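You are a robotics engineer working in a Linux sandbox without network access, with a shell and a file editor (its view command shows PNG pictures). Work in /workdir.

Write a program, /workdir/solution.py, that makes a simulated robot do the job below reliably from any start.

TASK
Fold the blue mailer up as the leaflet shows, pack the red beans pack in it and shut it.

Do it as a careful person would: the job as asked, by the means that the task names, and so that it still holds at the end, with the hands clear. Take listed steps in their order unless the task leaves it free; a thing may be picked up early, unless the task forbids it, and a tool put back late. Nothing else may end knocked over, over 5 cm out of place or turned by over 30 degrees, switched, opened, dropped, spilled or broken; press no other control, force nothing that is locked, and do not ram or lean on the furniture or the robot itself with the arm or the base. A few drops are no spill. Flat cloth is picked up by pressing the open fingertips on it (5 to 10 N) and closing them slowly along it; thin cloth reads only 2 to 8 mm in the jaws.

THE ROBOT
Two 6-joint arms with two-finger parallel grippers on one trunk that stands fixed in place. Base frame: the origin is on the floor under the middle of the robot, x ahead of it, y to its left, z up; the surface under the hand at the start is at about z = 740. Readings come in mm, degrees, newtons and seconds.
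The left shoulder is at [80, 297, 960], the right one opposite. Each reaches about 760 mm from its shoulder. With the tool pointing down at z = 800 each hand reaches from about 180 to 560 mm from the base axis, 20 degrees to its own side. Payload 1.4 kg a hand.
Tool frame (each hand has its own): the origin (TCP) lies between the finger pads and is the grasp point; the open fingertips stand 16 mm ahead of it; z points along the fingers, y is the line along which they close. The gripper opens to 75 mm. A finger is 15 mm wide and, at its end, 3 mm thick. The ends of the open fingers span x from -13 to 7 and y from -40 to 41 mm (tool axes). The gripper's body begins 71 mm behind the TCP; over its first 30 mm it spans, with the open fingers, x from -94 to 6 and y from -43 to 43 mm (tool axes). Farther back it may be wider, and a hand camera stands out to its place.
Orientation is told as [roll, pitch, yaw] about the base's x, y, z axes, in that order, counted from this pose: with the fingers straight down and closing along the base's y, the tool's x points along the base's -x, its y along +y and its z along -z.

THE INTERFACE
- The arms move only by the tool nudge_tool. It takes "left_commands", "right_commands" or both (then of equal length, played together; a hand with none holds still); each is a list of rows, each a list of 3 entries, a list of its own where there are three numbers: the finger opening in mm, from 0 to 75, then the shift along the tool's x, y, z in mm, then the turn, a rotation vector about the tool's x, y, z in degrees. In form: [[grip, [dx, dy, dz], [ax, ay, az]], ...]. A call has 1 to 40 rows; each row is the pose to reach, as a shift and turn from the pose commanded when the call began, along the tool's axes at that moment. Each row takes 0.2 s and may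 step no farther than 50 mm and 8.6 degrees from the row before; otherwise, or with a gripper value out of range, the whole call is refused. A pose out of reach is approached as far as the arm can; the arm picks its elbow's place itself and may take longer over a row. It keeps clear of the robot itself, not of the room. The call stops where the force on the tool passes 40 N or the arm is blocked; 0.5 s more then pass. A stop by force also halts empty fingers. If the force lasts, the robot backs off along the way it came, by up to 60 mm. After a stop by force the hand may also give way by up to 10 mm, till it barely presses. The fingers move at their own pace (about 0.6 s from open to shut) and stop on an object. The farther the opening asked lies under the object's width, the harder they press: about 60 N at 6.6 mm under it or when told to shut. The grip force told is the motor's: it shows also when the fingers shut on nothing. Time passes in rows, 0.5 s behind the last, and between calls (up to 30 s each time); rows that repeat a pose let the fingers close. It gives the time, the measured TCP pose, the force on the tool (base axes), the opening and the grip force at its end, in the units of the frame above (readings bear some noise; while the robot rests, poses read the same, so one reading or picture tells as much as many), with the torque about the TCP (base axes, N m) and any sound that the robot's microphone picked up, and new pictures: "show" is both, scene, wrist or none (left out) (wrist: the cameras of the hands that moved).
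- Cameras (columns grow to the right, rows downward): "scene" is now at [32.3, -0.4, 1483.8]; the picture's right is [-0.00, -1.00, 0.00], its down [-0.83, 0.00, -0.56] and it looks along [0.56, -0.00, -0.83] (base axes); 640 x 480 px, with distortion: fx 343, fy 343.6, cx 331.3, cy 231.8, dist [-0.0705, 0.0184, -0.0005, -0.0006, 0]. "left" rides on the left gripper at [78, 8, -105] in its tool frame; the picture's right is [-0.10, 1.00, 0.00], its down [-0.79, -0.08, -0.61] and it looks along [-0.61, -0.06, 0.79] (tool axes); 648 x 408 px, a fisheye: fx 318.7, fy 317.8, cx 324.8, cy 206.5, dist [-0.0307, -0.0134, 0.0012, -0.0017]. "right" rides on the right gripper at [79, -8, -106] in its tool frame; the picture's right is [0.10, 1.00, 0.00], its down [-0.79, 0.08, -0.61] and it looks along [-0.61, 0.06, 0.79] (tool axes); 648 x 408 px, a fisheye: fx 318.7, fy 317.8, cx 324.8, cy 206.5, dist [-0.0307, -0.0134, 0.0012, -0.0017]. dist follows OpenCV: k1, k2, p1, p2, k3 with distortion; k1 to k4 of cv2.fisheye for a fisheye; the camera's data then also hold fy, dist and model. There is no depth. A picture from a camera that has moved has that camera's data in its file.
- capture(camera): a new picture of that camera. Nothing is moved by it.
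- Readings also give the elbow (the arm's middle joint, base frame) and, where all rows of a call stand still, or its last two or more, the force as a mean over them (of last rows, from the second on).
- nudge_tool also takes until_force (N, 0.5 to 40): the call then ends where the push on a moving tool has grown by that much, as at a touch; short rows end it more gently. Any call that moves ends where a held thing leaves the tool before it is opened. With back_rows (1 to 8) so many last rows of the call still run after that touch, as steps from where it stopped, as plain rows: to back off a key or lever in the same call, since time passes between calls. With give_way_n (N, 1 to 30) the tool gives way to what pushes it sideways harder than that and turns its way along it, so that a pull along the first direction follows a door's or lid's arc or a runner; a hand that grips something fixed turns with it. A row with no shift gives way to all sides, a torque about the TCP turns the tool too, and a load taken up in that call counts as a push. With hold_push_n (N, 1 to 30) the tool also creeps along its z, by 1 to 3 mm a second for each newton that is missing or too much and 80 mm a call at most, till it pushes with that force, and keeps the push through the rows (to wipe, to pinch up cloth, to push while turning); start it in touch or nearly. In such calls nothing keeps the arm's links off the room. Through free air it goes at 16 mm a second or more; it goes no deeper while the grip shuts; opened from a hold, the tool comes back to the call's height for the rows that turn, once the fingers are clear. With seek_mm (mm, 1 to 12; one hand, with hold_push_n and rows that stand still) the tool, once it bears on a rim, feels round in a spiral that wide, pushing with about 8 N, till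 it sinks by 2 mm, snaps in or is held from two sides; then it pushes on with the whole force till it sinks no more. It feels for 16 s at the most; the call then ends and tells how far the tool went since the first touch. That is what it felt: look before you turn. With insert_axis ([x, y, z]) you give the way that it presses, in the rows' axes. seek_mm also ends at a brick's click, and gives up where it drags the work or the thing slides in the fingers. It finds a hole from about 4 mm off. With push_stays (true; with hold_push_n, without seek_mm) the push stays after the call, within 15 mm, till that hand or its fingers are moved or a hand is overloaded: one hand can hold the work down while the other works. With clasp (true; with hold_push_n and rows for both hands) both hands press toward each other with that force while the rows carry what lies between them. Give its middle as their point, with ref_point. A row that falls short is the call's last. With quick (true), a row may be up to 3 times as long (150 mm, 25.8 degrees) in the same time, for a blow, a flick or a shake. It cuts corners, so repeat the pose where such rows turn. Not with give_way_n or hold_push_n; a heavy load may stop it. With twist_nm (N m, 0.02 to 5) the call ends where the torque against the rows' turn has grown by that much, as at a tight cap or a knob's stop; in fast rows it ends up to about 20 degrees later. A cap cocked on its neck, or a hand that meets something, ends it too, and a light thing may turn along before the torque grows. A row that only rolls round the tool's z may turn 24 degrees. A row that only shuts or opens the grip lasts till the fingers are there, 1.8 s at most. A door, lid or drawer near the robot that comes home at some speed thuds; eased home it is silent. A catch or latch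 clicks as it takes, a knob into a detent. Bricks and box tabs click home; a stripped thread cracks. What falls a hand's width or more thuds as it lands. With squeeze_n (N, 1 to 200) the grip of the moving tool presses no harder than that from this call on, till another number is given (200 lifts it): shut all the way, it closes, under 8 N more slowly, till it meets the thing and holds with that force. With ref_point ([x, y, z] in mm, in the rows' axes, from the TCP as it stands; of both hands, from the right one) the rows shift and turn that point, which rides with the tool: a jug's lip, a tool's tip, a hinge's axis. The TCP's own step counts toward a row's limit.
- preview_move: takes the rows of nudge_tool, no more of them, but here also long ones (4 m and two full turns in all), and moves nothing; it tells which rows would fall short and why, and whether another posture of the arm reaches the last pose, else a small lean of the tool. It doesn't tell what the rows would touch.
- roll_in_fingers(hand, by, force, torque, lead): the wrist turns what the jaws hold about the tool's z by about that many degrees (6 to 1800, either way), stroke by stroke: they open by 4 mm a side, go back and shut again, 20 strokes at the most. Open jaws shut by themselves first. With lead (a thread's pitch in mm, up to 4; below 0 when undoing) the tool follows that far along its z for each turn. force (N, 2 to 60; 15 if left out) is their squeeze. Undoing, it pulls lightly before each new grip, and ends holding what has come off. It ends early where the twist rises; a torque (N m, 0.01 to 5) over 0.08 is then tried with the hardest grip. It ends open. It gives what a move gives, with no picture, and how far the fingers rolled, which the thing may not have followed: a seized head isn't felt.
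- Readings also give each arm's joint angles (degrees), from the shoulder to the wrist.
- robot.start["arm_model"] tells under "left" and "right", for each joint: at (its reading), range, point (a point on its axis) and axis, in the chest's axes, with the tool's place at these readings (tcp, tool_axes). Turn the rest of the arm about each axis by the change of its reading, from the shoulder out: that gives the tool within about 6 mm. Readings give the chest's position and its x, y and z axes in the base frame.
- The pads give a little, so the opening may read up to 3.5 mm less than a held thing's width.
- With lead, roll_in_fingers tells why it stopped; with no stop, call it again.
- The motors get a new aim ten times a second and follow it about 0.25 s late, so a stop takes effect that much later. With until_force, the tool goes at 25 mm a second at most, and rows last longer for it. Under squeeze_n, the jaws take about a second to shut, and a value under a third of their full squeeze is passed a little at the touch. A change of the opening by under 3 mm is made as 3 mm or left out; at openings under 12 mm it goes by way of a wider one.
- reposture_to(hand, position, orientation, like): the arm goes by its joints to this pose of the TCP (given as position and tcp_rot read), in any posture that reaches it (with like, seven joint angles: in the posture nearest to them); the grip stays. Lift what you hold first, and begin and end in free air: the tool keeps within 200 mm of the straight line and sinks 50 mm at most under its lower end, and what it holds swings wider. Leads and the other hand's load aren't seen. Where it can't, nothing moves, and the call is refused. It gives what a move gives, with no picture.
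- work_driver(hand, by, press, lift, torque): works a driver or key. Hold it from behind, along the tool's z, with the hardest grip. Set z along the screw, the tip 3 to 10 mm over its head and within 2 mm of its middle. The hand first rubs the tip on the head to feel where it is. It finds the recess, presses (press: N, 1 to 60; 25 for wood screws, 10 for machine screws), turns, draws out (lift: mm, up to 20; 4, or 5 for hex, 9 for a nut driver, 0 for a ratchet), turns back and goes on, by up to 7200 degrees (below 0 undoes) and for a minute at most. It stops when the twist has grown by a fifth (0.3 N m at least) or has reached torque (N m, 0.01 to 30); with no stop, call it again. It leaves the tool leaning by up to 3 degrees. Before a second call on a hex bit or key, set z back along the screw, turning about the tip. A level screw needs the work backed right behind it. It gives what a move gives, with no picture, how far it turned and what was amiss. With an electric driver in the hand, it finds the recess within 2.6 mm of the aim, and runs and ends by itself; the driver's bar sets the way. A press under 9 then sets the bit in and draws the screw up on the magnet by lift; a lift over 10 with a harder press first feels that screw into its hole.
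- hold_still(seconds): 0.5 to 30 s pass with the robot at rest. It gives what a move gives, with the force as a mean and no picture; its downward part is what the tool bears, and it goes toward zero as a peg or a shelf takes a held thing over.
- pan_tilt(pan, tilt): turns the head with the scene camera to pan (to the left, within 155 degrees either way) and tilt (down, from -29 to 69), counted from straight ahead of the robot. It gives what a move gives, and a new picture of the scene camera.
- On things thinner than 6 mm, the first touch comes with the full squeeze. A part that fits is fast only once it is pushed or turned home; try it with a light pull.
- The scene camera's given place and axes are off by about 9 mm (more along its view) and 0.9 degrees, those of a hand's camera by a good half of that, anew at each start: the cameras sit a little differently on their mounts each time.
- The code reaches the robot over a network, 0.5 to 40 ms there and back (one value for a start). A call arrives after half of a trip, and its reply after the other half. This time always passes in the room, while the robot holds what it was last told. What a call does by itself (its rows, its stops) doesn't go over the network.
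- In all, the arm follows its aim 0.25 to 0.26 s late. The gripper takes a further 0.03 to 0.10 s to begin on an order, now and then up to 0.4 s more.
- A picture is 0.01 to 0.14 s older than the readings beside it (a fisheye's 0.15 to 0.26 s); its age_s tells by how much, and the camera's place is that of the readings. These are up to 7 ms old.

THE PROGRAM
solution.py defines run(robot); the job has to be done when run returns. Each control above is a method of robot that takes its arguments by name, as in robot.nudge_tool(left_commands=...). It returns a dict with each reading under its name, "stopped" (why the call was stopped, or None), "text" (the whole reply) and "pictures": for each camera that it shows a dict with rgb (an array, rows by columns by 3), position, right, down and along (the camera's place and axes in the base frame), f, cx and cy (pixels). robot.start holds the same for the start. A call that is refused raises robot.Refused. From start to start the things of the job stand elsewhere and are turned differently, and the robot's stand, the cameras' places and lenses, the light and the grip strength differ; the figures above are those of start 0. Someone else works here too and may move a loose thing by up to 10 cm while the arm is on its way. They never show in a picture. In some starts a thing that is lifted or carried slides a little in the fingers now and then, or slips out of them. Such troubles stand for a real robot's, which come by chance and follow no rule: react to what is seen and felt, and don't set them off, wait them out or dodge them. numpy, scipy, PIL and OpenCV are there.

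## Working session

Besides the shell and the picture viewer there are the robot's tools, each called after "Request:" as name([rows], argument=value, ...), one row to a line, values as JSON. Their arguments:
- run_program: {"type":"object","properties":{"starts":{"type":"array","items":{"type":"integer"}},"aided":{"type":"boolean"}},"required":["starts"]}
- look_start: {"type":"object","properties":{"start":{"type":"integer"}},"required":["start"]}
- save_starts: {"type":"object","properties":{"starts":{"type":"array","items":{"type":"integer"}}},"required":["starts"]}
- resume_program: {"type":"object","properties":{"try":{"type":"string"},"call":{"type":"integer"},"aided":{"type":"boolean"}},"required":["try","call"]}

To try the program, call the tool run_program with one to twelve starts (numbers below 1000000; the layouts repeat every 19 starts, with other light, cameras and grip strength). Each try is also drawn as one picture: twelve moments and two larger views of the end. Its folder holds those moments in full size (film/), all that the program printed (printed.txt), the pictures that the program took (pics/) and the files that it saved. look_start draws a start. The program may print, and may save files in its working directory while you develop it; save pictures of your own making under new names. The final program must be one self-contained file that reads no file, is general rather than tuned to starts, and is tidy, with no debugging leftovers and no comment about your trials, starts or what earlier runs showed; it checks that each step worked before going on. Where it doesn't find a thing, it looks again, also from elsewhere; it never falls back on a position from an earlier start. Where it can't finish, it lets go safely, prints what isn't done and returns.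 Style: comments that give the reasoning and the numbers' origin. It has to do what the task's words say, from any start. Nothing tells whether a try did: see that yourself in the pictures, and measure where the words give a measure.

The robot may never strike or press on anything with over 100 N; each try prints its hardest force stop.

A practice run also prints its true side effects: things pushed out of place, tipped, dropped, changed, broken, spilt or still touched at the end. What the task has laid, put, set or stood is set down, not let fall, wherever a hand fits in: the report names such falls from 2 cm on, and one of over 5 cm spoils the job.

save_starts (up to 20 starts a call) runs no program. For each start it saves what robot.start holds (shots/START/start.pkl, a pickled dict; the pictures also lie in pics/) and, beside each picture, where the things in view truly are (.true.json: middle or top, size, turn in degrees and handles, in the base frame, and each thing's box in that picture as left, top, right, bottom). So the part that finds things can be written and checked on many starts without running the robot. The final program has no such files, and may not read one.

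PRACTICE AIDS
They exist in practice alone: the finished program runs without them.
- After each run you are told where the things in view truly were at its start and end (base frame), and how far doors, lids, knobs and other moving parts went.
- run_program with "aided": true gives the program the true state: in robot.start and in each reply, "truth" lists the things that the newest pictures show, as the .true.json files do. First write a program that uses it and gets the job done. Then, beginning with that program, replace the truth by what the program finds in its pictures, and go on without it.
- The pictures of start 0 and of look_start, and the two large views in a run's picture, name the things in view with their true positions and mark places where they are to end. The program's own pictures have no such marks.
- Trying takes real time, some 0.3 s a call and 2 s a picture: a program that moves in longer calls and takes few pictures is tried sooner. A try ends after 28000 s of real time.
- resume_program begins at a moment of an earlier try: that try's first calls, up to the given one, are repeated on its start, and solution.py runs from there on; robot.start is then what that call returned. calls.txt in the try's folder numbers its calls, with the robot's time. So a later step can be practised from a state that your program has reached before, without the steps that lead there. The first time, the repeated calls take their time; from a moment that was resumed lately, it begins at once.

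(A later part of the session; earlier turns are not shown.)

Request:
run_program(starts=[232,233,234,235,236,237,238,239,240,241,242,243])

```text
start 232: the program ran to its end; ended at 746 s after 263 calls; force stops 0; side effects: none; picture: runs/091_start232/film.png
truly, at the start (base frame, mm): blue mailer middle [366.0, 226.0, 741.0], turned -106.0 degrees; red beans pack middle [355.0, -133.0, 758.0], turned 52.0 degrees; blue mailer inside top [370.0, 225.0, 743.0], turned -106.0 degrees; blue mailer right inner wall middle [312.0, 35.0, 741.0], turned to 0.0 degrees (shut 90.0, open 0.0); blue mailer right wall top middle [321.0, 68.0, 741.0], turned to 0.0 degrees (shut 90.0, open 0.0); blue mailer right outer wall middle [330.0, 101.0, 741.0], turned to -0.0 degrees (shut 90.0, open 0.0); blue mailer right front ear middle [253.0, 135.0, 741.0], turned to -0.0 degrees (shut 90.0, open 0.0); blue mailer front wall middle [284.0, 250.0, 741.0], turned to 0.0 degrees (shut 90.0, open 0.0); blue mailer left front ear middle [317.0, 364.0, 741.0], turned to -0.0 degrees (shut 90.0, open 0.0); blue mailer right back ear middle [414.0, 89.0, 741.0], turned to 0.0 degrees (shut 90.0, open 0.0); blue mailer left outer wall middle [401.0, 352.0, 741.0], turned to -0.0 degrees (shut 90.0, open 0.0); blue mailer left wall top middle [411.0, 385.0, 741.0], turned to 0.0 degrees (shut 90.0, open 0.0); blue mailer right lid wing middle [499.0, 74.0, 741.0], turned to 0.0 degrees (shut 90.0, open 0.0); blue mailer left inner wall middle [420.0, 418.0, 741.0], turned to 0.0 degrees (shut 90.0, open 0.0); blue mailer back wall middle [448.0, 203.0, 741.0], turned to -0.0 degrees (shut 90.0, open 0.0); blue mailer left back ear middle [479.0, 318.0, 741.0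], turned to 0.0 degrees (shut 90.0, open 0.0)
truly, at the end (base frame, mm): blue mailer right wall top middle [371.0, -36.0, 805.0], turned to 78.9 degrees (shut 90.0, open 0.0); blue mailer left wall top middle [369.0, 154.0, 805.0], turned to 79.0 degrees (shut 90.0, open 0.0); blue mailer right outer wall middle [371.0, -40.0, 773.0], turned to 89.7 degrees (shut 90.0, open 0.0); blue mailer left outer wall middle [369.0, 157.0, 773.0], turned to 89.7 degrees (shut 90.0, open 0.0); blue mailer right inner wall middle [371.0, -33.0, 775.0], turned to 100.3 degrees (shut 90.0, open 0.0); blue mailer right lid wing middle [373.0, -27.0, 779.0], turned to 92.5 degrees (shut 90.0, open 0.0); blue mailer left inner wall middle [369.0, 150.0, 775.0], turned to 100.3 degrees (shut 90.0, open 0.0); blue mailer lid middle [371.0, 59.0, 802.0], turned to 91.5 degrees (shut 90.0, open 0.0); blue mailer front wall middle [316.0, 58.0, 773.0], turned to 89.3 degrees (shut 90.0, open 0.0); blue mailer tuck flap middle [319.0, 58.0, 772.0], turned to 88.1 degrees (shut 90.0, open 0.0); blue mailer back wall middle [424.0, 59.0, 773.0], turned to 91.0 degrees (shut 90.0, open 0.0); carrying knob middle [332.0, -341.0, 755.0], turned -90.0 degrees; cayenne shaker middle [422.0, -351.0, 774.0], turned -90.0 degrees; toothpick cup middle [352.0, -421.0, 774.0], turned -90.0 degrees; leaflet middle [745.0, 299.0, 873.0], turned -85.0 degrees
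truly, parts that move: blue mailer right inner wall turns from 90 (shut) to 0 (open) degrees: 0 at the start, 0 to 154.2 on the way, 100.3 at the end; blue mailer right wall top turns from 90 (shut) to 0 (open) degrees: 0 at the start, 0 to 80.2 on the way, 78.9 at the end; blue mailer right outer wall turns from 90 (shut) to 0 (open) degrees: -0 at the start, -0 to 90.5 on the way, 89.7 at the end; blue mailer right front ear turns from 90 (shut) to 0 (open) degrees: -0 at the start, -18.3 to 149 on the way, 89.5 at the end; blue mailer front wall turns from 90 (shut) to 0 (open) degrees: 0 at the start, 0 to 144.6 on the way, 89.3 at the end; blue mailer left front ear turns from 90 (shut) to 0 (open) degrees: -0 at the start, -18.3 to 155.2 on the way, 89.5 at the end; blue mailer right back ear turns from 90 (shut) to 0 (open) degrees: 0 at the start, -31.7 to 158.1 on the way, 89.5 at the end; blue mailer left outer wall turns from 90 (shut) to 0 (open) degrees: -0 at the start, -0.1 to 90.5 on the way, 89.7 at the end
The mailer is folded, packed and shut.

start 233: the program ran to its end; ended at 727 s after 256 calls; force stops 0; side effects: none; picture: runs/091_start233/film.png
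truly, at the start (base frame, mm): blue mailer middle [416.0, 208.0, 741.0], turned -59.0 degrees; red beans pack middle [451.0, -107.0, 758.0], turned 145.0 degrees; blue mailer inside top [419.0, 210.0, 743.0], turned -59.0 degrees; toothpick cup middle [402.0, -421.0, 774.0], turned -90.0 degrees; carrying knob middle [382.0, -341.0, 755.0], turned -90.0 degrees; cayenne shaker middle [472.0, -351.0, 774.0], turned -90.0 degrees; blue mailer left front ear middle [283.0, 267.0, 741.0], turned to -0.0 degrees (shut 90.0, open 0.0); blue mailer left outer wall middle [349.0, 320.0, 741.0], turned to -0.0 degrees (shut 90.0, open 0.0); blue mailer left wall top middle [331.0, 350.0, 741.0], turned to 0.0 degrees (shut 90.0, open 0.0); blue mailer left inner wall middle [314.0, 379.0, 741.0], turned to 0.0 degrees (shut 90.0, open 0.0); blue mailer front wall middle [343.0, 164.0, 741.0], turned to 0.0 degrees (shut 90.0, open 0.0); salt shaker middle [532.0, -421.0, 774.0], turned -90.0 degrees; blue mailer left back ear middle [427.0, 353.0, 741.0], turned to 0.0 degrees (shut 90.0, open 0.0); blue mailer back wall middle [489.0, 252.0, 741.0], turned to -0.0 degrees (shut 90.0, open 0.0); blue mailer right front ear middle [404.0, 63.0, 741.0], turned to -0.0 degrees (shut 90.0, open 0.0); blue mailer left lid wing middle [505.0, 390.0, 741.0], turned to 0.0 degrees (shut 90.0, open 0.0)
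truly, at the end (base frame, mm): blue mailer left wall top middle [368.0, 155.0, 805.0], turned to 78.7 degrees (shut 90.0, open 0.0); blue mailer right wall top middle [370.0, -35.0, 805.0], turned to 78.7 degrees (shut 90.0, open 0.0); blue mailer left outer wall middle [368.0, 159.0, 773.0], turned to 89.7 degrees (shut 90.0, open 0.0); blue mailer right outer wall middle [370.0, -38.0, 773.0], turned to 89.7 degrees (shut 90.0, open 0.0); blue mailer left inner wall middle [368.0, 151.0, 775.0], turned to 100.5 degrees (shut 90.0, open 0.0); blue mailer right inner wall middle [370.0, -31.0, 775.0], turned to 100.5 degrees (shut 90.0, open 0.0); blue mailer lid middle [370.0, 60.0, 802.0], turned to 91.5 degrees (shut 90.0, open 0.0); blue mailer front wall middle [315.0, 60.0, 773.0], turned to 89.3 degrees (shut 90.0, open 0.0); blue mailer tuck flap middle [318.0, 60.0, 772.0], turned to 88.1 degrees (shut 90.0, open 0.0); blue mailer back wall middle [423.0, 61.0, 773.0], turned to 91.0 degrees (shut 90.0, open 0.0); carrying knob middle [382.0, -341.0, 755.0], turned -90.0 degrees; cayenne shaker middle [472.0, -351.0, 774.0], turned -90.0 degrees; toothpick cup middle [402.0, -421.0, 774.0], turned -90.0 degrees
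truly, parts that move: blue mailer left front ear turns from 90 (shut) to 0 (open) degrees: -0 at the start, -17.6 to 151.4 on the way, 89.5 at the end; blue mailer left outer wall turns from 90 (shut) to 0 (open) degrees: -0 at the start, -0.1 to 90.4 on the way, 89.7 at the end; blue mailer left wall top turns from 90 (shut) to 0 (open) degrees: 0 at the start, 0 to 80.4 on the way, 78.7 at the end; blue mailer left inner wall turns from 90 (shut) to 0 (open) degrees: 0 at the start, 0 to 154.2 on the way, 100.5 at the end; blue mailer front wall turns from 90 (shut) to 0 (open) degrees: 0 at the start, 0 to 144.3 on the way, 89.3 at the end; blue mailer left back ear turns from 90 (shut) to 0 (open) degrees: 0 at the start, -31.3 to 160.2 on the way, 89.5 at the end; blue mailer back wall turns from 90 (shut) to 0 (open) degrees: -0 at the start, -0 to 149.1 on the way, 91 at the end; blue mailer right front ear turns from 90 (shut) to 0 (open) degrees: -0 at the start, -17.6 to 147.1 on the way, 89.5 at the end
The mailer is folded, packed and shut.

start 234: the program ran to its end; ended at 639 s after 226 calls; force stops 0; side effects: none; picture: runs/091_start234/film.png
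truly, at the start (base frame, mm): blue mailer middle [401.0, 187.0, 741.0], turned -60.0 degrees; red beans pack middle [488.0, -203.0, 758.0], turned -96.0 degrees; blue mailer inside top [404.0, 189.0, 743.0], turned -60.0 degrees; toothpick cup middle [402.0, -471.0, 774.0], turned -90.0 degrees; carrying knob middle [382.0, -391.0, 755.0], turned -90.0 degrees; blue mailer left front ear middle [269.0, 248.0, 741.0], turned to -0.0 degrees (shut 90.0, open 0.0); cayenne shaker middle [472.0, -401.0, 774.0], turned -90.0 degrees; blue mailer left outer wall middle [336.0, 300.0, 741.0], turned to -0.0 degrees (shut 90.0, open 0.0); blue mailer left wall top middle [319.0, 330.0, 741.0], turned to 0.0 degrees (shut 90.0, open 0.0); blue mailer front wall middle [327.0, 145.0, 741.0], turned to 0.0 degrees (shut 90.0, open 0.0); blue mailer left inner wall middle [301.0, 360.0, 741.0], turned to 0.0 degrees (shut 90.0, open 0.0); salt shaker middle [532.0, -471.0, 774.0], turned -90.0 degrees; blue mailer left back ear middle [414.0, 332.0, 741.0], turned to 0.0 degrees (shut 90.0, open 0.0); blue mailer back wall middle [475.0, 230.0, 741.0], turned to -0.0 degrees (shut 90.0, open 0.0); blue mailer right front ear middle [387.0, 42.0, 741.0], turned to -0.0 degrees (shut 90.0, open 0.0); blue mailer left lid wing middle [493.0, 367.0, 741.0], turned to 0.0 degrees (shut 90.0, open 0.0)
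truly, at the end (base frame, mm): blue mailer middle [383.0, 225.0, 741.0], turned -93.0 degrees; red beans pack middle [367.0, 52.0, 758.0], turned -91.0 degrees; blue mailer inside top [387.0, 225.0, 743.0], turned -93.0 degrees; blue mailer tuck flap middle [464.0, 220.0, 935.0], turned to -0.3 degrees (shut 90.0, open 0.0); blue mailer left lid wing middle [454.0, 331.0, 856.0], turned to 0.0 degrees (shut 90.0, open 0.0); blue mailer lid middle [448.0, 221.0, 856.0], turned to -11.0 degrees (shut 90.0, open 0.0); blue mailer left wall top middle [388.0, 320.0, 805.0], turned to 78.8 degrees (shut 90.0, open 0.0); blue mailer left inner wall middle [388.0, 316.0, 775.0], turned to 100.4 degrees (shut 90.0, open 0.0); blue mailer left outer wall middle [389.0, 323.0, 773.0], turned to 89.7 degrees (shut 90.0, open 0.0); blue mailer front wall middle [329.0, 228.0, 773.0], turned to 89.4 degrees (shut 90.0, open 0.0); blue mailer back wall middle [437.0, 222.0, 773.0], turned to 89.6 degrees (shut 90.0, open 0.0); blue mailer right lid wing middle [442.0, 111.0, 856.0], turned to 0.2 degrees (shut 90.0, open 0.0); blue mailer right wall top middle [378.0, 130.0, 805.0], turned to 78.6 degrees (shut 90.0, open 0.0); carrying knob middle [382.0, -391.0, 755.0], turned -90.0 degrees; blue mailer right inner wall middle [378.0, 134.0, 775.0], turned to 100.6 degrees (shut 90.0, open 0.0); blue mailer right front ear middle [348.0, 132.0, 772.0], turned to 89.5 degrees (shut 90.0, open 0.0)
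truly, parts that move: blue mailer left front ear turns from 90 (shut) to 0 (open) degrees: -0 at the start, -14.5 to 152.4 on the way, 89.5 at the end; blue mailer left outer wall turns from 90 (shut) to 0 (open) degrees: -0 at the start, -0.1 to 90.4 on the way, 89.7 at the end; blue mailer left wall top turns from 90 (shut) to 0 (open) degrees: 0 at the start, 0 to 80.5 on the way, 78.8 at the end; blue mailer front wall turns from 90 (shut) to 0 (open) degrees: 0 at the start, 0 to 143.3 on the way, 89.4 at the end; blue mailer left inner wall turns from 90 (shut) to 0 (open) degrees: 0 at the start, 0 to 154.2 on the way, 100.4 at the end; blue mailer left back ear turns from 90 (shut) to 0 (open) degrees: 0 at the start, -30.9 to 159.2 on the way, 89.5 at the end; blue mailer back wall turns from 90 (shut) to 0 (open) degrees: -0 at the start, -0 to 149 on the way, 89.6 at the end; blue mailer right front ear turns from 90 (shut) to 0 (open) degrees: -0 at the start, -14.9 to 148.2 on the way, 89.5 at the end
Mishap: the fingers missed the pack
Mishap: the mailer isn't seen in any state that it may be in
Stopped because the mailer isn't seen in any state that it may be in. Not done: packing the beans, shutting the mailer

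start 235: the program ran to its end; ended at 744 s after 267 calls; force stops 0; side effects: none; picture: runs/091_start235/film.png
truly, at the start (base frame, mm): blue mailer middle [409.0, 271.0, 741.0], turned -75.0 degrees; red beans pack middle [489.0, -102.0, 758.0], turned 51.0 degrees; blue mailer inside top [413.0, 272.0, 743.0], turned -75.0 degrees; blue mailer front wall middle [327.0, 249.0, 741.0], turned to 0.0 degrees (shut 90.0, open 0.0); blue mailer left front ear middle [298.0, 364.0, 741.0], turned to -0.0 degrees (shut 90.0, open 0.0); blue mailer right front ear middle [359.0, 134.0, 741.0], turned to -0.0 degrees (shut 90.0, open 0.0); toothpick cup middle [452.0, -371.0, 774.0], turned -90.0 degrees; blue mailer left outer wall middle [376.0, 396.0, 741.0], turned to -0.0 degrees (shut 90.0, open 0.0); carrying knob middle [432.0, -291.0, 755.0], turned -90.0 degrees; blue mailer left wall top middle [367.0, 430.0, 741.0], turned to 0.0 degrees (shut 90.0, open 0.0); blue mailer right outer wall middle [443.0, 145.0, 741.0], turned to -0.0 degrees (shut 90.0, open 0.0); blue mailer back wall middle [492.0, 293.0, 741.0], turned to -0.0 degrees (shut 90.0, open 0.0); blue mailer left inner wall middle [358.0, 463.0, 741.0], turned to 0.0 degrees (shut 90.0, open 0.0); blue mailer right wall top middle [452.0, 111.0, 741.0], turned to 0.0 degrees (shut 90.0, open 0.0); blue mailer left back ear middle [460.0, 407.0, 741.0], turned to 0.0 degrees (shut 90.0, open 0.0); cayenne shaker middle [522.0, -301.0, 774.0], turned -90.0 degrees
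truly, at the end (base frame, mm): blue mailer right wall top middle [368.0, -41.0, 805.0], turned to 78.9 degrees (shut 90.0, open 0.0); blue mailer left wall top middle [373.0, 149.0, 805.0], turned to 79.0 degrees (shut 90.0, open 0.0); blue mailer right outer wall middle [368.0, -45.0, 773.0], turned to 89.7 degrees (shut 90.0, open 0.0); blue mailer left outer wall middle [373.0, 152.0, 773.0], turned to 89.7 degrees (shut 90.0, open 0.0); blue mailer right inner wall middle [368.0, -38.0, 775.0], turned to 100.3 degrees (shut 90.0, open 0.0); blue mailer left inner wall middle [373.0, 145.0, 775.0], turned to 100.3 degrees (shut 90.0, open 0.0); blue mailer lid middle [371.0, 54.0, 802.0], turned to 91.4 degrees (shut 90.0, open 0.0); carrying knob middle [432.0, -291.0, 755.0], turned -90.0 degrees; blue mailer front wall middle [316.0, 55.0, 773.0], turned to 89.2 degrees (shut 90.0, open 0.0); blue mailer tuck flap middle [319.0, 55.0, 772.0], turned to 88.2 degrees (shut 90.0, open 0.0); blue mailer back wall middle [424.0, 52.0, 773.0], turned to 91.1 degrees (shut 90.0, open 0.0); cayenne shaker middle [522.0, -301.0, 774.0], turned -90.0 degrees; toothpick cup middle [452.0, -371.0, 774.0], turned -90.0 degrees; salt shaker middle [582.0, -371.0, 774.0], turned -90.0 degrees
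truly, parts that move: blue mailer front wall turns from 90 (shut) to 0 (open) degrees: 0 at the start, 0 to 143 on the way, 89.2 at the end; blue mailer left front ear turns from 90 (shut) to 0 (open) degrees: -0 at the start, -13.7 to 152.7 on the way, 89.5 at the end; blue mailer right front ear turns from 90 (shut) to 0 (open) degrees: -0 at the start, -14 to 148.8 on the way, 89.5 at the end; blue mailer left outer wall turns from 90 (shut) to 0 (open) degrees: -0 at the start, -0 to 90.4 on the way, 89.7 at the end; blue mailer left wall top turns from 90 (shut) to 0 (open) degrees: 0 at the start, 0 to 80.9 on the way, 79 at the end; blue mailer right outer wall turns from 90 (shut) to 0 (open) degrees: -0 at the start, -0 to 90.5 on the way, 89.7 at the end; blue mailer back wall turns from 90 (shut) to 0 (open) degrees: -0 at the start, -0 to 148.1 on the way, 91.1 at the end; blue mailer left inner wall turns from 90 (shut) to 0 (open) degrees: 0 at the start, 0 to 154.2 on the way, 100.3 at the end
The mailer is folded, packed and shut.

start 236: the program ran to its end; ended at 732 s after 258 calls; force stops 0; side effects: none; picture: runs/091_start236/film.png
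truly, at the start (base frame, mm): blue mailer middle [355.0, 300.0, 741.0], turned -72.0 degrees; red beans pack middle [558.0, -67.0, 758.0], turned -8.0 degrees; blue mailer inside top [358.0, 302.0, 743.0], turned -72.0 degrees; toothpick cup middle [352.0, -371.0, 774.0], turned -90.0 degrees; carrying knob middle [332.0, -291.0, 755.0], turned -90.0 degrees; cayenne shaker middle [422.0, -301.0, 774.0], turned -90.0 degrees; salt shaker middle [482.0, -371.0, 774.0], turned -90.0 degrees; blue mailer left front ear middle [238.0, 388.0, 741.0], turned to -0.0 degrees (shut 90.0, open 0.0); blue mailer left outer wall middle [315.0, 424.0, 741.0], turned to -0.0 degrees (shut 90.0, open 0.0); blue mailer left wall top middle [304.0, 457.0, 741.0], turned to 0.0 degrees (shut 90.0, open 0.0); blue mailer front wall middle [273.0, 274.0, 741.0], turned to 0.0 degrees (shut 90.0, open 0.0); blue mailer left inner wall middle [294.0, 490.0, 741.0], turned to 0.0 degrees (shut 90.0, open 0.0); blue mailer left back ear middle [398.0, 439.0, 741.0], turned to 0.0 degrees (shut 90.0, open 0.0); blue mailer back wall middle [436.0, 327.0, 741.0], turned to -0.0 degrees (shut 90.0, open 0.0); blue mailer left lid wing middle [482.0, 457.0, 741.0], turned to 0.0 degrees (shut 90.0, open 0.0); blue mailer right front ear middle [311.0, 162.0, 741.0], turned to -0.0 degrees (shut 90.0, open 0.0)
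truly, at the end (base frame, mm): blue mailer left wall top middle [359.0, 146.0, 805.0], turned to 78.9 degrees (shut 90.0, open 0.0); blue mailer right wall top middle [364.0, -44.0, 805.0], turned to 80.0 degrees (shut 90.0, open 0.0); blue mailer left outer wall middle [359.0, 149.0, 773.0], turned to 89.7 degrees (shut 90.0, open 0.0); blue mailer right outer wall middle [364.0, -48.0, 773.0], turned to 89.6 degrees (shut 90.0, open 0.0); blue mailer left inner wall middle [359.0, 142.0, 775.0], turned to 100.4 degrees (shut 90.0, open 0.0); blue mailer right inner wall middle [364.0, -40.0, 775.0], turned to 99.3 degrees (shut 90.0, open 0.0); blue mailer right lid wing middle [365.0, -35.0, 779.0], turned to 93.2 degrees (shut 90.0, open 0.0); carrying knob middle [332.0, -291.0, 755.0], turned -90.0 degrees; blue mailer lid middle [362.0, 51.0, 802.0], turned to 91.4 degrees (shut 90.0, open 0.0); cayenne shaker middle [422.0, -301.0, 774.0], turned -90.0 degrees; blue mailer front wall middle [307.0, 50.0, 773.0], turned to 89.3 degrees (shut 90.0, open 0.0); blue mailer tuck flap middle [310.0, 50.0, 772.0], turned to 88.2 degrees (shut 90.0, open 0.0); blue mailer back wall middle [415.0, 52.0, 773.0], turned to 91.1 degrees (shut 90.0, open 0.0); toothpick cup middle [352.0, -371.0, 774.0], turned -90.0 degrees; salt shaker middle [482.0, -371.0, 774.0], turned -90.0 degrees; leaflet middle [754.0, 158.0, 873.0], turned -88.0 degrees
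truly, parts that move: blue mailer left front ear turns from 90 (shut) to 0 (open) degrees: -0 at the start, -13.9 to 149.9 on the way, 89.5 at the end; blue mailer left outer wall turns from 90 (shut) to 0 (open) degrees: -0 at the start, -0.1 to 90.4 on the way, 89.7 at the end; blue mailer left wall top turns from 90 (shut) to 0 (open) degrees: 0 at the start, 0 to 80.6 on the way, 78.9 at the end; blue mailer front wall turns from 90 (shut) to 0 (open) degrees: 0 at the start, 0 to 143.1 on the way, 89.3 at the end; blue mailer left inner wall turns from 90 (shut) to 0 (open) degrees: 0 at the start, 0 to 154.2 on the way, 100.4 at the end; blue mailer left back ear turns from 90 (shut) to 0 (open) degrees: 0 at the start, -29.6 to 159.5 on the way, 89.5 at the end; blue mailer back wall turns from 90 (shut) to 0 (open) degrees: -0 at the start, -0 to 148.7 on the way, 91.1 at the end; blue mailer left lid wing turns from 90 (shut) to 0 (open) degrees: 0 at the start, 0 to 163.5 on the way, 95.5 at the end
The mailer is folded, packed and shut.

start 237: the program ran to its end; ended at 736 s after 267 calls; force stops 0; side effects: none; picture: runs/091_start237/film.png
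truly, at the start (base frame, mm): blue mailer middle [250.0, 99.0, 741.0], turned -86.0 degrees; red beans pack middle [463.0, -103.0, 758.0], turned 135.0 degrees; blue mailer inside top [254.0, 99.0, 743.0], turned -86.0 degrees; toothpick cup middle [302.0, -471.0, 774.0], turned -90.0 degrees; salt shaker middle [432.0, -471.0, 774.0], turned -90.0 degrees; cayenne shaker middle [372.0, -401.0, 774.0], turned -90.0 degrees; carrying knob middle [282.0, -391.0, 755.0], turned -90.0 degrees; blue mailer left back ear middle [326.0, 223.0, 741.0], turned to 0.0 degrees (shut 90.0, open 0.0); blue mailer left outer wall middle [241.0, 228.0, 741.0], turned to -0.0 degrees (shut 90.0, open 0.0); blue mailer left lid wing middle [412.0, 220.0, 741.0], turned to 0.0 degrees (shut 90.0, open 0.0); blue mailer left wall top middle [239.0, 263.0, 741.0], turned to 0.0 degrees (shut 90.0, open 0.0); blue mailer left inner wall middle [236.0, 297.0, 741.0], turned to 0.0 degrees (shut 90.0, open 0.0); blue mailer back wall middle [335.0, 104.0, 741.0], turned to -0.0 degrees (shut 90.0, open 0.0); blue mailer lid middle [419.0, 110.0, 741.0], turned to -0.0 degrees (shut 90.0, open 0.0); blue mailer left front ear middle [158.0, 211.0, 741.0], turned to -0.0 degrees (shut 90.0, open 0.0); blue mailer front wall middle [165.0, 93.0, 741.0], turned to 0.0 degrees (shut 90.0, open 0.0)
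truly, at the end (base frame, mm): blue mailer right wall top middle [363.0, -40.0, 805.0], turned to 79.0 degrees (shut 90.0, open 0.0); blue mailer left wall top middle [365.0, 150.0, 805.0], turned to 78.3 degrees (shut 90.0, open 0.0); blue mailer right outer wall middle [363.0, -43.0, 773.0], turned to 89.7 degrees (shut 90.0, open 0.0); blue mailer left outer wall middle [365.0, 154.0, 773.0], turned to 89.7 degrees (shut 90.0, open 0.0); blue mailer right inner wall middle [363.0, -36.0, 775.0], turned to 100.2 degrees (shut 90.0, open 0.0); blue mailer left inner wall middle [365.0, 147.0, 775.0], turned to 100.9 degrees (shut 90.0, open 0.0); blue mailer right lid wing middle [365.0, -29.0, 779.0], turned to 95.7 degrees (shut 90.0, open 0.0); blue mailer lid middle [365.0, 55.0, 802.0], turned to 91.3 degrees (shut 90.0, open 0.0); blue mailer front wall middle [310.0, 56.0, 773.0], turned to 89.2 degrees (shut 90.0, open 0.0); blue mailer tuck flap middle [313.0, 56.0, 772.0], turned to 88.2 degrees (shut 90.0, open 0.0); blue mailer back wall middle [418.0, 55.0, 773.0], turned to 91.2 degrees (shut 90.0, open 0.0); carrying knob middle [282.0, -391.0, 755.0], turned -90.0 degrees; cayenne shaker middle [372.0, -401.0, 774.0], turned -90.0 degrees; toothpick cup middle [302.0, -471.0, 774.0], turned -90.0 degrees; leaflet middle [703.0, 194.0, 873.0], turned -88.0 degrees; salt shaker middle [432.0, -471.0, 774.0], turned -90.0 degrees
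truly, parts that move: blue mailer left back ear turns from 90 (shut) to 0 (open) degrees: 0 at the start, -35.8 to 155.2 on the way, 89.5 at the end; blue mailer left outer wall turns from 90 (shut) to 0 (open) degrees: -0 at the start, -0.1 to 90.4 on the way, 89.7 at the end; blue mailer left lid wing turns from 90 (shut) to 0 (open) degrees: 0 at the start, 0 to 160.3 on the way, 93.6 at the end; blue mailer left wall top turns from 90 (shut) to 0 (open) degrees: 0 at the start, 0 to 80.2 on the way, 78.3 at the end; blue mailer left inner wall turns from 90 (shut) to 0 (open) degrees: 0 at the start, 0 to 154.2 on the way, 100.9 at the end; blue mailer back wall turns from 90 (shut) to 0 (open) degrees: -0 at the start, -0 to 150.2 on the way, 91.2 at the end; blue mailer lid turns from 90 (shut) to 0 (open) degrees: -0 at the start, -29.5 to 91.4 on the way, 91.3 at the end; blue mailer left front ear turns from 90 (shut) to 0 (open) degrees: -0 at the start, -14.4 to 152.6 on the way, 89.5 at the end
The mailer is folded, packed and shut.

start 238: the program ran to its end; ended at 719 s after 251 calls; force stops 0; side effects: none; picture: runs/091_start238/film.png
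truly, at the start (base frame, mm): blue mailer middle [285.0, 150.0, 741.0], turned -83.0 degrees; red beans pack middle [431.0, -177.0, 758.0], turned 60.0 degrees; blue mailer inside top [289.0, 151.0, 743.0], turned -83.0 degrees; blue mailer right inner wall middle [309.0, -48.0, 741.0], turned to 0.0 degrees (shut 90.0, open 0.0); blue mailer left outer wall middle [270.0, 279.0, 741.0], turned to -0.0 degrees (shut 90.0, open 0.0); blue mailer right wall top middle [305.0, -14.0, 741.0], turned to 0.0 degrees (shut 90.0, open 0.0); blue mailer left back ear middle [355.0, 278.0, 741.0], turned to 0.0 degrees (shut 90.0, open 0.0); blue mailer left wall top middle [266.0, 314.0, 741.0], turned to 0.0 degrees (shut 90.0, open 0.0); blue mailer right outer wall middle [301.0, 21.0, 741.0], turned to -0.0 degrees (shut 90.0, open 0.0); blue mailer right front ear middle [216.0, 22.0, 741.0], turned to -0.0 degrees (shut 90.0, open 0.0); blue mailer left inner wall middle [262.0, 348.0, 741.0], turned to 0.0 degrees (shut 90.0, open 0.0); blue mailer left front ear middle [188.0, 258.0, 741.0], turned to -0.0 degrees (shut 90.0, open 0.0); blue mailer back wall middle [371.0, 160.0, 741.0], turned to -0.0 degrees (shut 90.0, open 0.0); blue mailer left lid wing middle [441.0, 280.0, 741.0], turned to 0.0 degrees (shut 90.0, open 0.0); blue mailer right back ear middle [383.0, 42.0, 741.0], turned to 0.0 degrees (shut 90.0, open 0.0); blue mailer front wall middle [201.0, 140.0, 741.0], turned to 0.0 degrees (shut 90.0, open 0.0)
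truly, at the end (base frame, mm): blue mailer left wall top middle [369.0, 147.0, 805.0], turned to 78.8 degrees (shut 90.0, open 0.0); blue mailer right wall top middle [367.0, -43.0, 805.0], turned to 79.0 degrees (shut 90.0, open 0.0); blue mailer left outer wall middle [369.0, 151.0, 773.0], turned to 89.7 degrees (shut 90.0, open 0.0); blue mailer right outer wall middle [367.0, -46.0, 773.0], turned to 89.7 degrees (shut 90.0, open 0.0); blue mailer left inner wall middle [369.0, 143.0, 775.0], turned to 100.4 degrees (shut 90.0, open 0.0); blue mailer right inner wall middle [367.0, -39.0, 775.0], turned to 100.3 degrees (shut 90.0, open 0.0); blue mailer right lid wing middle [368.0, -34.0, 779.0], turned to 93.1 degrees (shut 90.0, open 0.0); blue mailer lid middle [368.0, 52.0, 802.0], turned to 91.4 degrees (shut 90.0, open 0.0); blue mailer front wall middle [313.0, 53.0, 773.0], turned to 89.3 degrees (shut 90.0, open 0.0); blue mailer tuck flap middle [316.0, 53.0, 772.0], turned to 88.2 degrees (shut 90.0, open 0.0); blue mailer back wall middle [421.0, 51.0, 773.0], turned to 91.1 degrees (shut 90.0, open 0.0); carrying knob middle [282.0, -441.0, 755.0], turned -90.0 degrees; cayenne shaker middle [372.0, -451.0, 774.0], turned -90.0 degrees; leaflet middle [704.0, 1.0, 873.0], turned -95.0 degrees; toothpick cup middle [302.0, -521.0, 774.0], turned -90.0 degrees; salt shaker middle [432.0, -521.0, 774.0], turned -90.0 degrees
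truly, parts that move: blue mailer right inner wall turns from 90 (shut) to 0 (open) degrees: 0 at the start, 0 to 154.2 on the way, 100.3 at the end; blue mailer left outer wall turns from 90 (shut) to 0 (open) degrees: -0 at the start, -0.1 to 90.5 on the way, 89.7 at the end; blue mailer right wall top turns from 90 (shut) to 0 (open) degrees: 0 at the start, 0 to 80.4 on the way, 79 at the end; blue mailer left back ear turns from 90 (shut) to 0 (open) degrees: 0 at the start, -32.3 to 159.1 on the way, 89.5 at the end; blue mailer left wall top turns from 90 (shut) to 0 (open) degrees: 0 at the start, 0 to 80.2 on the way, 78.8 at the end; blue mailer right outer wall turns from 90 (shut) to 0 (open) degrees: -0 at the start, -0 to 90.5 on the way, 89.7 at the end; blue mailer right front ear turns from 90 (shut) to 0 (open) degrees: -0 at the start, -16.2 to 148.3 on the way, 89.5 at the end; blue mailer left inner wall turns from 90 (shut) to 0 (open) degrees: 0 at the start, 0 to 154.2 on the way, 100.4 at the end
The mailer is folded, packed and shut.

start 239: the program ran to its end; ended at 716 s after 253 calls; force stops 0; side effects: none; picture: runs/091_start239/film.png
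truly, at the start (base frame, mm): blue mailer middle [293.0, 136.0, 741.0], turned -80.0 degrees; red beans pack middle [453.0, -152.0, 758.0], turned -135.0 degrees; blue mailer inside top [297.0, 136.0, 743.0], turned -80.0 degrees; toothpick cup middle [352.0, -471.0, 774.0], turned -90.0 degrees; cayenne shaker middle [422.0, -401.0, 774.0], turned -90.0 degrees; carrying knob middle [332.0, -391.0, 755.0], turned -90.0 degrees; salt shaker middle [482.0, -471.0, 774.0], turned -90.0 degrees; blue mailer back wall middle [377.0, 150.0, 741.0], turned to -0.0 degrees (shut 90.0, open 0.0); blue mailer left back ear middle [355.0, 267.0, 741.0], turned to 0.0 degrees (shut 90.0, open 0.0); blue mailer left outer wall middle [270.0, 264.0, 741.0], turned to -0.0 degrees (shut 90.0, open 0.0); blue mailer lid middle [460.0, 165.0, 741.0], turned to -0.0 degrees (shut 90.0, open 0.0); blue mailer left lid wing middle [441.0, 274.0, 741.0], turned to 0.0 degrees (shut 90.0, open 0.0); blue mailer left wall top middle [264.0, 298.0, 741.0], turned to 0.0 degrees (shut 90.0, open 0.0); blue mailer front wall middle [209.0, 121.0, 741.0], turned to -0.0 degrees (shut 90.0, open 0.0); blue mailer right back ear middle [396.0, 33.0, 741.0], turned to 0.0 degrees (shut 90.0, open 0.0); blue mailer left front ear middle [189.0, 238.0, 741.0], turned to -0.0 degrees (shut 90.0, open 0.0)
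truly, at the end (base frame, mm): blue mailer right wall top middle [371.0, -40.0, 805.0], turned to 79.0 degrees (shut 90.0, open 0.0); blue mailer left wall top middle [375.0, 150.0, 805.0], turned to 78.8 degrees (shut 90.0, open 0.0); blue mailer right outer wall middle [371.0, -43.0, 773.0], turned to 89.7 degrees (shut 90.0, open 0.0); blue mailer left outer wall middle [375.0, 154.0, 773.0], turned to 89.7 degrees (shut 90.0, open 0.0); blue mailer right inner wall middle [371.0, -36.0, 775.0], turned to 100.2 degrees (shut 90.0, open 0.0); blue mailer left inner wall middle [375.0, 146.0, 775.0], turned to 100.5 degrees (shut 90.0, open 0.0); blue mailer left lid wing middle [376.0, 140.0, 779.0], turned to 95.1 degrees (shut 90.0, open 0.0); blue mailer lid middle [374.0, 55.0, 802.0], turned to 91.5 degrees (shut 90.0, open 0.0); blue mailer front wall middle [319.0, 56.0, 773.0], turned to 89.3 degrees (shut 90.0, open 0.0); blue mailer back wall middle [427.0, 54.0, 773.0], turned to 91.0 degrees (shut 90.0, open 0.0); carrying knob middle [332.0, -391.0, 755.0], turned -90.0 degrees; cayenne shaker middle [422.0, -401.0, 774.0], turned -90.0 degrees; toothpick cup middle [352.0, -471.0, 774.0], turned -90.0 degrees; salt shaker middle [482.0, -471.0, 774.0], turned -90.0 degrees; leaflet middle [747.0, 128.0, 873.0], turned -85.0 degrees
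truly, parts that move: blue mailer back wall turns from 90 (shut) to 0 (open) degrees: -0 at the start, -0 to 150.1 on the way, 91 at the end; blue mailer left back ear turns from 90 (shut) to 0 (open) degrees: 0 at the start, -35.2 to 159.1 on the way, 89.5 at the end; blue mailer left outer wall turns from 90 (shut) to 0 (open) degrees: -0 at the start, -0.1 to 90.4 on the way, 89.7 at the end; blue mailer lid turns from 90 (shut) to 0 (open) degrees: -0 at the start, -29 to 91.5 on the way, 91.5 at the end; blue mailer left lid wing turns from 90 (shut) to 0 (open) degrees: 0 at the start, -0.2 to 162.9 on the way, 95.1 at the end; blue mailer left wall top turns from 90 (shut) to 0 (open) degrees: 0 at the start, 0 to 80.3 on the way, 78.8 at the end; blue mailer front wall turns from 90 (shut) to 0 (open) degrees: -0 at the start, -0 to 144.4 on the way, 89.3 at the end; blue mailer right back ear turns from 90 (shut) to 0 (open) degrees: 0 at the start, -35.2 to 158.1 on the way, 89.5 at the end
The mailer is folded, packed and shut.

start 240: the program ran to its end; ended at 724 s after 255 calls; force stops 0; side effects: none; picture: runs/091_start240/film.png
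truly, at the start (base frame, mm): blue mailer middle [370.0, 148.0, 741.0], turned -117.0 degrees; red beans pack middle [538.0, -183.0, 758.0], turned -120.0 degrees; blue mailer inside top [373.0, 146.0, 743.0], turned -117.0 degrees; toothpick cup middle [402.0, -421.0, 774.0], turned -90.0 degrees; blue mailer front wall middle [294.0, 187.0, 741.0], turned to 0.0 degrees (shut 90.0, open 0.0); blue mailer left front ear middle [350.0, 292.0, 741.0], turned to -0.0 degrees (shut 90.0, open 0.0); carrying knob middle [382.0, -341.0, 755.0], turned -90.0 degrees; blue mailer left outer wall middle [430.0, 263.0, 741.0], turned to -0.0 degrees (shut 90.0, open 0.0); blue mailer left wall top middle [446.0, 294.0, 741.0], turned to 0.0 degrees (shut 90.0, open 0.0); cayenne shaker middle [472.0, -351.0, 774.0], turned -90.0 degrees; blue mailer right front ear middle [240.0, 82.0, 741.0], turned to -0.0 degrees (shut 90.0, open 0.0); blue mailer left inner wall middle [462.0, 325.0, 741.0], turned to 0.0 degrees (shut 90.0, open 0.0); blue mailer back wall middle [446.0, 109.0, 741.0], turned to -0.0 degrees (shut 90.0, open 0.0); blue mailer left back ear middle [499.0, 215.0, 741.0], turned to 0.0 degrees (shut 90.0, open 0.0); blue mailer right outer wall middle [310.0, 33.0, 741.0], turned to -0.0 degrees (shut 90.0, open 0.0); salt shaker middle [532.0, -421.0, 774.0], turned -90.0 degrees
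truly, at the end (base frame, mm): blue mailer left wall top middle [375.0, 145.0, 805.0], turned to 79.0 degrees (shut 90.0, open 0.0); blue mailer right wall top middle [371.0, -45.0, 805.0], turned to 79.1 degrees (shut 90.0, open 0.0); blue mailer left outer wall middle [375.0, 148.0, 773.0], turned to 89.7 degrees (shut 90.0, open 0.0); blue mailer right outer wall middle [371.0, -48.0, 773.0], turned to 89.7 degrees (shut 90.0, open 0.0); blue mailer left inner wall middle [375.0, 141.0, 775.0], turned to 100.2 degrees (shut 90.0, open 0.0); blue mailer right inner wall middle [371.0, -41.0, 775.0], turned to 100.2 degrees (shut 90.0, open 0.0); blue mailer lid middle [373.0, 50.0, 802.0], turned to 91.4 degrees (shut 90.0, open 0.0); blue mailer front wall middle [319.0, 51.0, 773.0], turned to 89.3 degrees (shut 90.0, open 0.0); blue mailer tuck flap middle [322.0, 51.0, 772.0], turned to 88.1 degrees (shut 90.0, open 0.0); blue mailer back wall middle [426.0, 49.0, 773.0], turned to 91.1 degrees (shut 90.0, open 0.0); carrying knob middle [382.0, -341.0, 755.0], turned -90.0 degrees; cayenne shaker middle [472.0, -351.0, 774.0], turned -90.0 degrees; toothpick cup middle [402.0, -421.0, 774.0], turned -90.0 degrees
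truly, parts that move: blue mailer front wall turns from 90 (shut) to 0 (open) degrees: 0 at the start, 0 to 142.7 on the way, 89.3 at the end; blue mailer left front ear turns from 90 (shut) to 0 (open) degrees: -0 at the start, -13.2 to 155 on the way, 89.5 at the end; blue mailer left outer wall turns from 90 (shut) to 0 (open) degrees: -0 at the start, -0.1 to 90.5 on the way, 89.7 at the end; blue mailer left wall top turns from 90 (shut) to 0 (open) degrees: 0 at the start, 0 to 80.5 on the way, 79 at the end; blue mailer right front ear turns from 90 (shut) to 0 (open) degrees: -0 at the start, -13.2 to 149.8 on the way, 89.5 at the end; blue mailer left inner wall turns from 90 (shut) to 0 (open) degrees: 0 at the start, 0 to 154.2 on the way, 100.2 at the end; blue mailer back wall turns from 90 (shut) to 0 (open) degrees: -0 at the start, -0 to 148.4 on the way, 91.1 at the end; blue mailer left back ear turns from 90 (shut) to 0 (open) degrees: 0 at the start, -28.5 to 160.1 on the way, 89.5 at the end
The mailer is folded, packed and shut.

start 241: the program ran to its end; ended at 734 s after 261 calls; force stops 0; side effects: none; picture: runs/091_start241/film.png
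truly, at the start (base frame, mm): blue mailer middle [281.0, 134.0, 741.0], turned -85.0 degrees; red beans pack middle [412.0, -143.0, 758.0], turned 114.0 degrees; blue mailer inside top [285.0, 135.0, 743.0], turned -85.0 degrees; toothpick cup middle [352.0, -421.0, 774.0], turned -90.0 degrees; salt shaker middle [482.0, -421.0, 774.0], turned -90.0 degrees; cayenne shaker middle [422.0, -351.0, 774.0], turned -90.0 degrees; blue mailer left outer wall middle [269.0, 264.0, 741.0], turned to -0.0 degrees (shut 90.0, open 0.0); blue mailer left back ear middle [354.0, 260.0, 741.0], turned to 0.0 degrees (shut 90.0, open 0.0); blue mailer left wall top middle [266.0, 298.0, 741.0], turned to 0.0 degrees (shut 90.0, open 0.0); carrying knob middle [332.0, -341.0, 755.0], turned -90.0 degrees; blue mailer left inner wall middle [263.0, 333.0, 741.0], turned to 0.0 degrees (shut 90.0, open 0.0); blue mailer back wall middle [366.0, 142.0, 741.0], turned to -0.0 degrees (shut 90.0, open 0.0); blue mailer left front ear middle [186.0, 245.0, 741.0], turned to -0.0 degrees (shut 90.0, open 0.0); blue mailer left lid wing middle [440.0, 259.0, 741.0], turned to 0.0 degrees (shut 90.0, open 0.0); blue mailer front wall middle [196.0, 127.0, 741.0], turned to -0.0 degrees (shut 90.0, open 0.0); blue mailer lid middle [450.0, 150.0, 741.0], turned to -0.0 degrees (shut 90.0, open 0.0)
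truly, at the end (base frame, mm): blue mailer left wall top middle [376.0, 144.0, 805.0], turned to 79.1 degrees (shut 90.0, open 0.0); blue mailer right wall top middle [377.0, -47.0, 805.0], turned to 78.5 degrees (shut 90.0, open 0.0); blue mailer left outer wall middle [376.0, 147.0, 773.0], turned to 89.7 degrees (shut 90.0, open 0.0); blue mailer right outer wall middle [377.0, -50.0, 773.0], turned to 89.7 degrees (shut 90.0, open 0.0); blue mailer left inner wall middle [376.0, 140.0, 775.0], turned to 100.1 degrees (shut 90.0, open 0.0); blue mailer right inner wall middle [377.0, -43.0, 775.0], turned to 100.7 degrees (shut 90.0, open 0.0); blue mailer lid middle [377.0, 49.0, 802.0], turned to 91.4 degrees (shut 90.0, open 0.0); blue mailer front wall middle [322.0, 48.0, 773.0], turned to 89.3 degrees (shut 90.0, open 0.0); blue mailer tuck flap middle [325.0, 48.0, 772.0], turned to 88.2 degrees (shut 90.0, open 0.0); carrying knob middle [332.0, -341.0, 755.0], turned -90.0 degrees; cayenne shaker middle [422.0, -351.0, 774.0], turned -90.0 degrees; toothpick cup middle [352.0, -421.0, 774.0], turned -90.0 degrees; salt shaker middle [482.0, -421.0, 774.0], turned -90.0 degrees; leaflet middle [748.0, 193.0, 873.0], turned -90.0 degrees
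truly, parts that move: blue mailer left outer wall turns from 90 (shut) to 0 (open) degrees: -0 at the start, -0.1 to 90.4 on the way, 89.7 at the end; blue mailer left back ear turns from 90 (shut) to 0 (open) degrees: 0 at the start, -17.5 to 159.8 on the way, 89.5 at the end; blue mailer left wall top turns from 90 (shut) to 0 (open) degrees: 0 at the start, 0 to 80.6 on the way, 79.1 at the end; blue mailer left inner wall turns from 90 (shut) to 0 (open) degrees: 0 at the start, 0 to 154.2 on the way, 100.1 at the end; blue mailer back wall turns from 90 (shut) to 0 (open) degrees: -0 at the start, -0 to 144 on the way, 91.1 at the end; blue mailer left front ear turns from 90 (shut) to 0 (open) degrees: -0 at the start, -13 to 149.6 on the way, 89.5 at the end; blue mailer left lid wing turns from 90 (shut) to 0 (open) degrees: 0 at the start, 0 to 165.4 on the way, 95.7 at the end; blue mailer front wall turns from 90 (shut) to 0 (open) degrees: -0 at the start, -0 to 142.6 on the way, 89.3 at the end
Mishap: the fingers missed the pack
The mailer is folded, packed and shut.

start 242: the program ran to its end; ended at 770 s after 272 calls; force stops 0; side effects: none; picture: runs/091_start242/film.png
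truly, at the start (base frame, mm): blue mailer middle [374.0, 299.0, 741.0], turned -60.0 degrees; red beans pack middle [482.0, -130.0, 758.0], turned 19.0 degrees; blue mailer inside top [378.0, 301.0, 743.0], turned -60.0 degrees; toothpick cup middle [352.0, -371.0, 774.0], turned -90.0 degrees; carrying knob middle [332.0, -291.0, 755.0], turned -90.0 degrees; blue mailer back wall middle [448.0, 342.0, 741.0], turned to -0.0 degrees (shut 90.0, open 0.0); blue mailer left outer wall middle [309.0, 412.0, 741.0], turned to -0.0 degrees (shut 90.0, open 0.0); cayenne shaker middle [422.0, -301.0, 774.0], turned -90.0 degrees; blue mailer left back ear middle [388.0, 444.0, 741.0], turned to 0.0 degrees (shut 90.0, open 0.0); blue mailer front wall middle [300.0, 257.0, 741.0], turned to 0.0 degrees (shut 90.0, open 0.0); blue mailer left front ear middle [242.0, 360.0, 741.0], turned to -0.0 degrees (shut 90.0, open 0.0); blue mailer left wall top middle [292.0, 442.0, 741.0], turned to 0.0 degrees (shut 90.0, open 0.0); salt shaker middle [482.0, -371.0, 774.0], turned -90.0 degrees; blue mailer left inner wall middle [275.0, 472.0, 741.0], turned to 0.0 degrees (shut 90.0, open 0.0); blue mailer lid middle [521.0, 384.0, 741.0], turned to -0.0 degrees (shut 90.0, open 0.0); blue mailer left lid wing middle [466.0, 479.0, 741.0], turned to 0.0 degrees (shut 90.0, open 0.0)
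truly, at the end (base frame, mm): blue mailer right wall top middle [368.0, -32.0, 805.0], turned to 79.3 degrees (shut 90.0, open 0.0); blue mailer left wall top middle [372.0, 159.0, 805.0], turned to 78.6 degrees (shut 90.0, open 0.0); blue mailer right outer wall middle [367.0, -35.0, 773.0], turned to 89.7 degrees (shut 90.0, open 0.0); blue mailer left outer wall middle [372.0, 162.0, 773.0], turned to 89.7 degrees (shut 90.0, open 0.0); blue mailer right inner wall middle [368.0, -28.0, 775.0], turned to 100.0 degrees (shut 90.0, open 0.0); blue mailer left inner wall middle [372.0, 155.0, 775.0], turned to 100.6 degrees (shut 90.0, open 0.0); blue mailer lid middle [370.0, 64.0, 802.0], turned to 91.4 degrees (shut 90.0, open 0.0); carrying knob middle [332.0, -291.0, 755.0], turned -90.0 degrees; cayenne shaker middle [422.0, -301.0, 774.0], turned -90.0 degrees; blue mailer front wall middle [315.0, 65.0, 773.0], turned to 89.3 degrees (shut 90.0, open 0.0); blue mailer tuck flap middle [318.0, 65.0, 772.0], turned to 88.1 degrees (shut 90.0, open 0.0); blue mailer back wall middle [423.0, 62.0, 773.0], turned to 91.1 degrees (shut 90.0, open 0.0); toothpick cup middle [352.0, -371.0, 774.0], turned -90.0 degrees; salt shaker middle [482.0, -371.0, 774.0], turned -90.0 degrees; leaflet middle [748.0, 290.0, 873.0], turned -93.0 degrees
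truly, parts that move: blue mailer back wall turns from 90 (shut) to 0 (open) degrees: -0 at the start, -0 to 149.8 on the way, 91.1 at the end; blue mailer left outer wall turns from 90 (shut) to 0 (open) degrees: -0 at the start, -0 to 90.4 on the way, 89.7 at the end; blue mailer left back ear turns from 90 (shut) to 0 (open) degrees: 0 at the start, -34 to 158 on the way, 89.5 at the end; blue mailer front wall turns from 90 (shut) to 0 (open) degrees: 0 at the start, 0 to 144.1 on the way, 89.3 at the end; blue mailer left front ear turns from 90 (shut) to 0 (open) degrees: -0 at the start, -17.1 to 151.2 on the way, 89.5 at the end; blue mailer left wall top turns from 90 (shut) to 0 (open) degrees: 0 at the start, 0 to 80.6 on the way, 78.6 at the end; blue mailer left inner wall turns from 90 (shut) to 0 (open) degrees: 0 at the start, 0 to 154.2 on the way, 100.6 at the end; blue mailer lid turns from 90 (shut) to 0 (open) degrees: -0 at the start, -29.5 to 91.4 on the way, 91.4 at the end
Mishap: the fingertip slipped off the flap's nose
The mailer is folded, packed and shut.

start 243: the program ran to its end; ended at 731 s after 257 calls; force stops 0; side effects: none; picture: runs/091_start243/film.png
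truly, at the start (base frame, mm): blue mailer middle [471.0, 140.0, 741.0], turned -74.0 degrees; red beans pack middle [515.0, -162.0, 758.0], turned -169.0 degrees; blue mailer inside top [475.0, 141.0, 743.0], turned -74.0 degrees; blue mailer left front ear middle [357.0, 230.0, 741.0], turned to -0.0 degrees (shut 90.0, open 0.0); blue mailer front wall middle [389.0, 115.0, 741.0], turned to 0.0 degrees (shut 90.0, open 0.0); blue mailer left outer wall middle [434.0, 264.0, 741.0], turned to -0.0 degrees (shut 90.0, open 0.0); blue mailer left wall top middle [424.0, 298.0, 741.0], turned to 0.0 degrees (shut 90.0, open 0.0); toothpick cup middle [452.0, -421.0, 774.0], turned -90.0 degrees; blue mailer left inner wall middle [415.0, 331.0, 741.0], turned to 0.0 degrees (shut 90.0, open 0.0); carrying knob middle [432.0, -341.0, 755.0], turned -90.0 degrees; blue mailer left back ear middle [518.0, 277.0, 741.0], turned to 0.0 degrees (shut 90.0, open 0.0); blue mailer back wall middle [553.0, 164.0, 741.0], turned to -0.0 degrees (shut 90.0, open 0.0); blue mailer right front ear middle [424.0, 2.0, 741.0], turned to -0.0 degrees (shut 90.0, open 0.0); cayenne shaker middle [522.0, -351.0, 774.0], turned -90.0 degrees; blue mailer right outer wall middle [508.0, 15.0, 741.0], turned to -0.0 degrees (shut 90.0, open 0.0); salt shaker middle [582.0, -421.0, 774.0], turned -90.0 degrees
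truly, at the end (base frame, mm): blue mailer right wall top middle [368.0, -46.0, 805.0], turned to 78.9 degrees (shut 90.0, open 0.0); blue mailer left wall top middle [367.0, 144.0, 805.0], turned to 78.8 degrees (shut 90.0, open 0.0); blue mailer right outer wall middle [368.0, -49.0, 773.0], turned to 89.7 degrees (shut 90.0, open 0.0); blue mailer left outer wall middle [367.0, 148.0, 773.0], turned to 89.7 degrees (shut 90.0, open 0.0); blue mailer right inner wall middle [368.0, -42.0, 775.0], turned to 100.4 degrees (shut 90.0, open 0.0); blue mailer left inner wall middle [367.0, 141.0, 775.0], turned to 100.5 degrees (shut 90.0, open 0.0); blue mailer lid middle [368.0, 49.0, 802.0], turned to 91.5 degrees (shut 90.0, open 0.0); blue mailer front wall middle [313.0, 49.0, 773.0], turned to 89.3 degrees (shut 90.0, open 0.0); blue mailer tuck flap middle [316.0, 49.0, 772.0], turned to 88.1 degrees (shut 90.0, open 0.0); blue mailer back wall middle [421.0, 50.0, 773.0], turned to 91.1 degrees (shut 90.0, open 0.0); carrying knob middle [432.0, -341.0, 755.0], turned -90.0 degrees; cayenne shaker middle [522.0, -351.0, 774.0], turned -90.0 degrees; toothpick cup middle [452.0, -421.0, 774.0], turned -90.0 degrees
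truly, parts that move: blue mailer left front ear turns from 90 (shut) to 0 (open) degrees: -0 at the start, -16.3 to 152.1 on the way, 89.5 at the end; blue mailer front wall turns from 90 (shut) to 0 (open) degrees: 0 at the start, 0 to 143.8 on the way, 89.3 at the end; blue mailer left outer wall turns from 90 (shut) to 0 (open) degrees: -0 at the start, -0.1 to 90.4 on the way, 89.7 at the end; blue mailer left wall top turns from 90 (shut) to 0 (open) degrees: 0 at the start, 0 to 80.5 on the way, 78.8 at the end; blue mailer left inner wall turns from 90 (shut) to 0 (open) degrees: 0 at the start, 0 to 154.2 on the way, 100.5 at the end; blue mailer left back ear turns from 90 (shut) to 0 (open) degrees: 0 at the start, -30.3 to 159.8 on the way, 89.5 at the end; blue mailer back wall turns from 90 (shut) to 0 (open) degrees: -0 at the start, -0 to 148.9 on the way, 91.1 at the end; blue mailer right front ear turns from 90 (shut) to 0 (open) degrees: -0 at the start, -16.3 to 148.6 on the way, 89.5 at the end
The mailer is folded, packed and shut.
```

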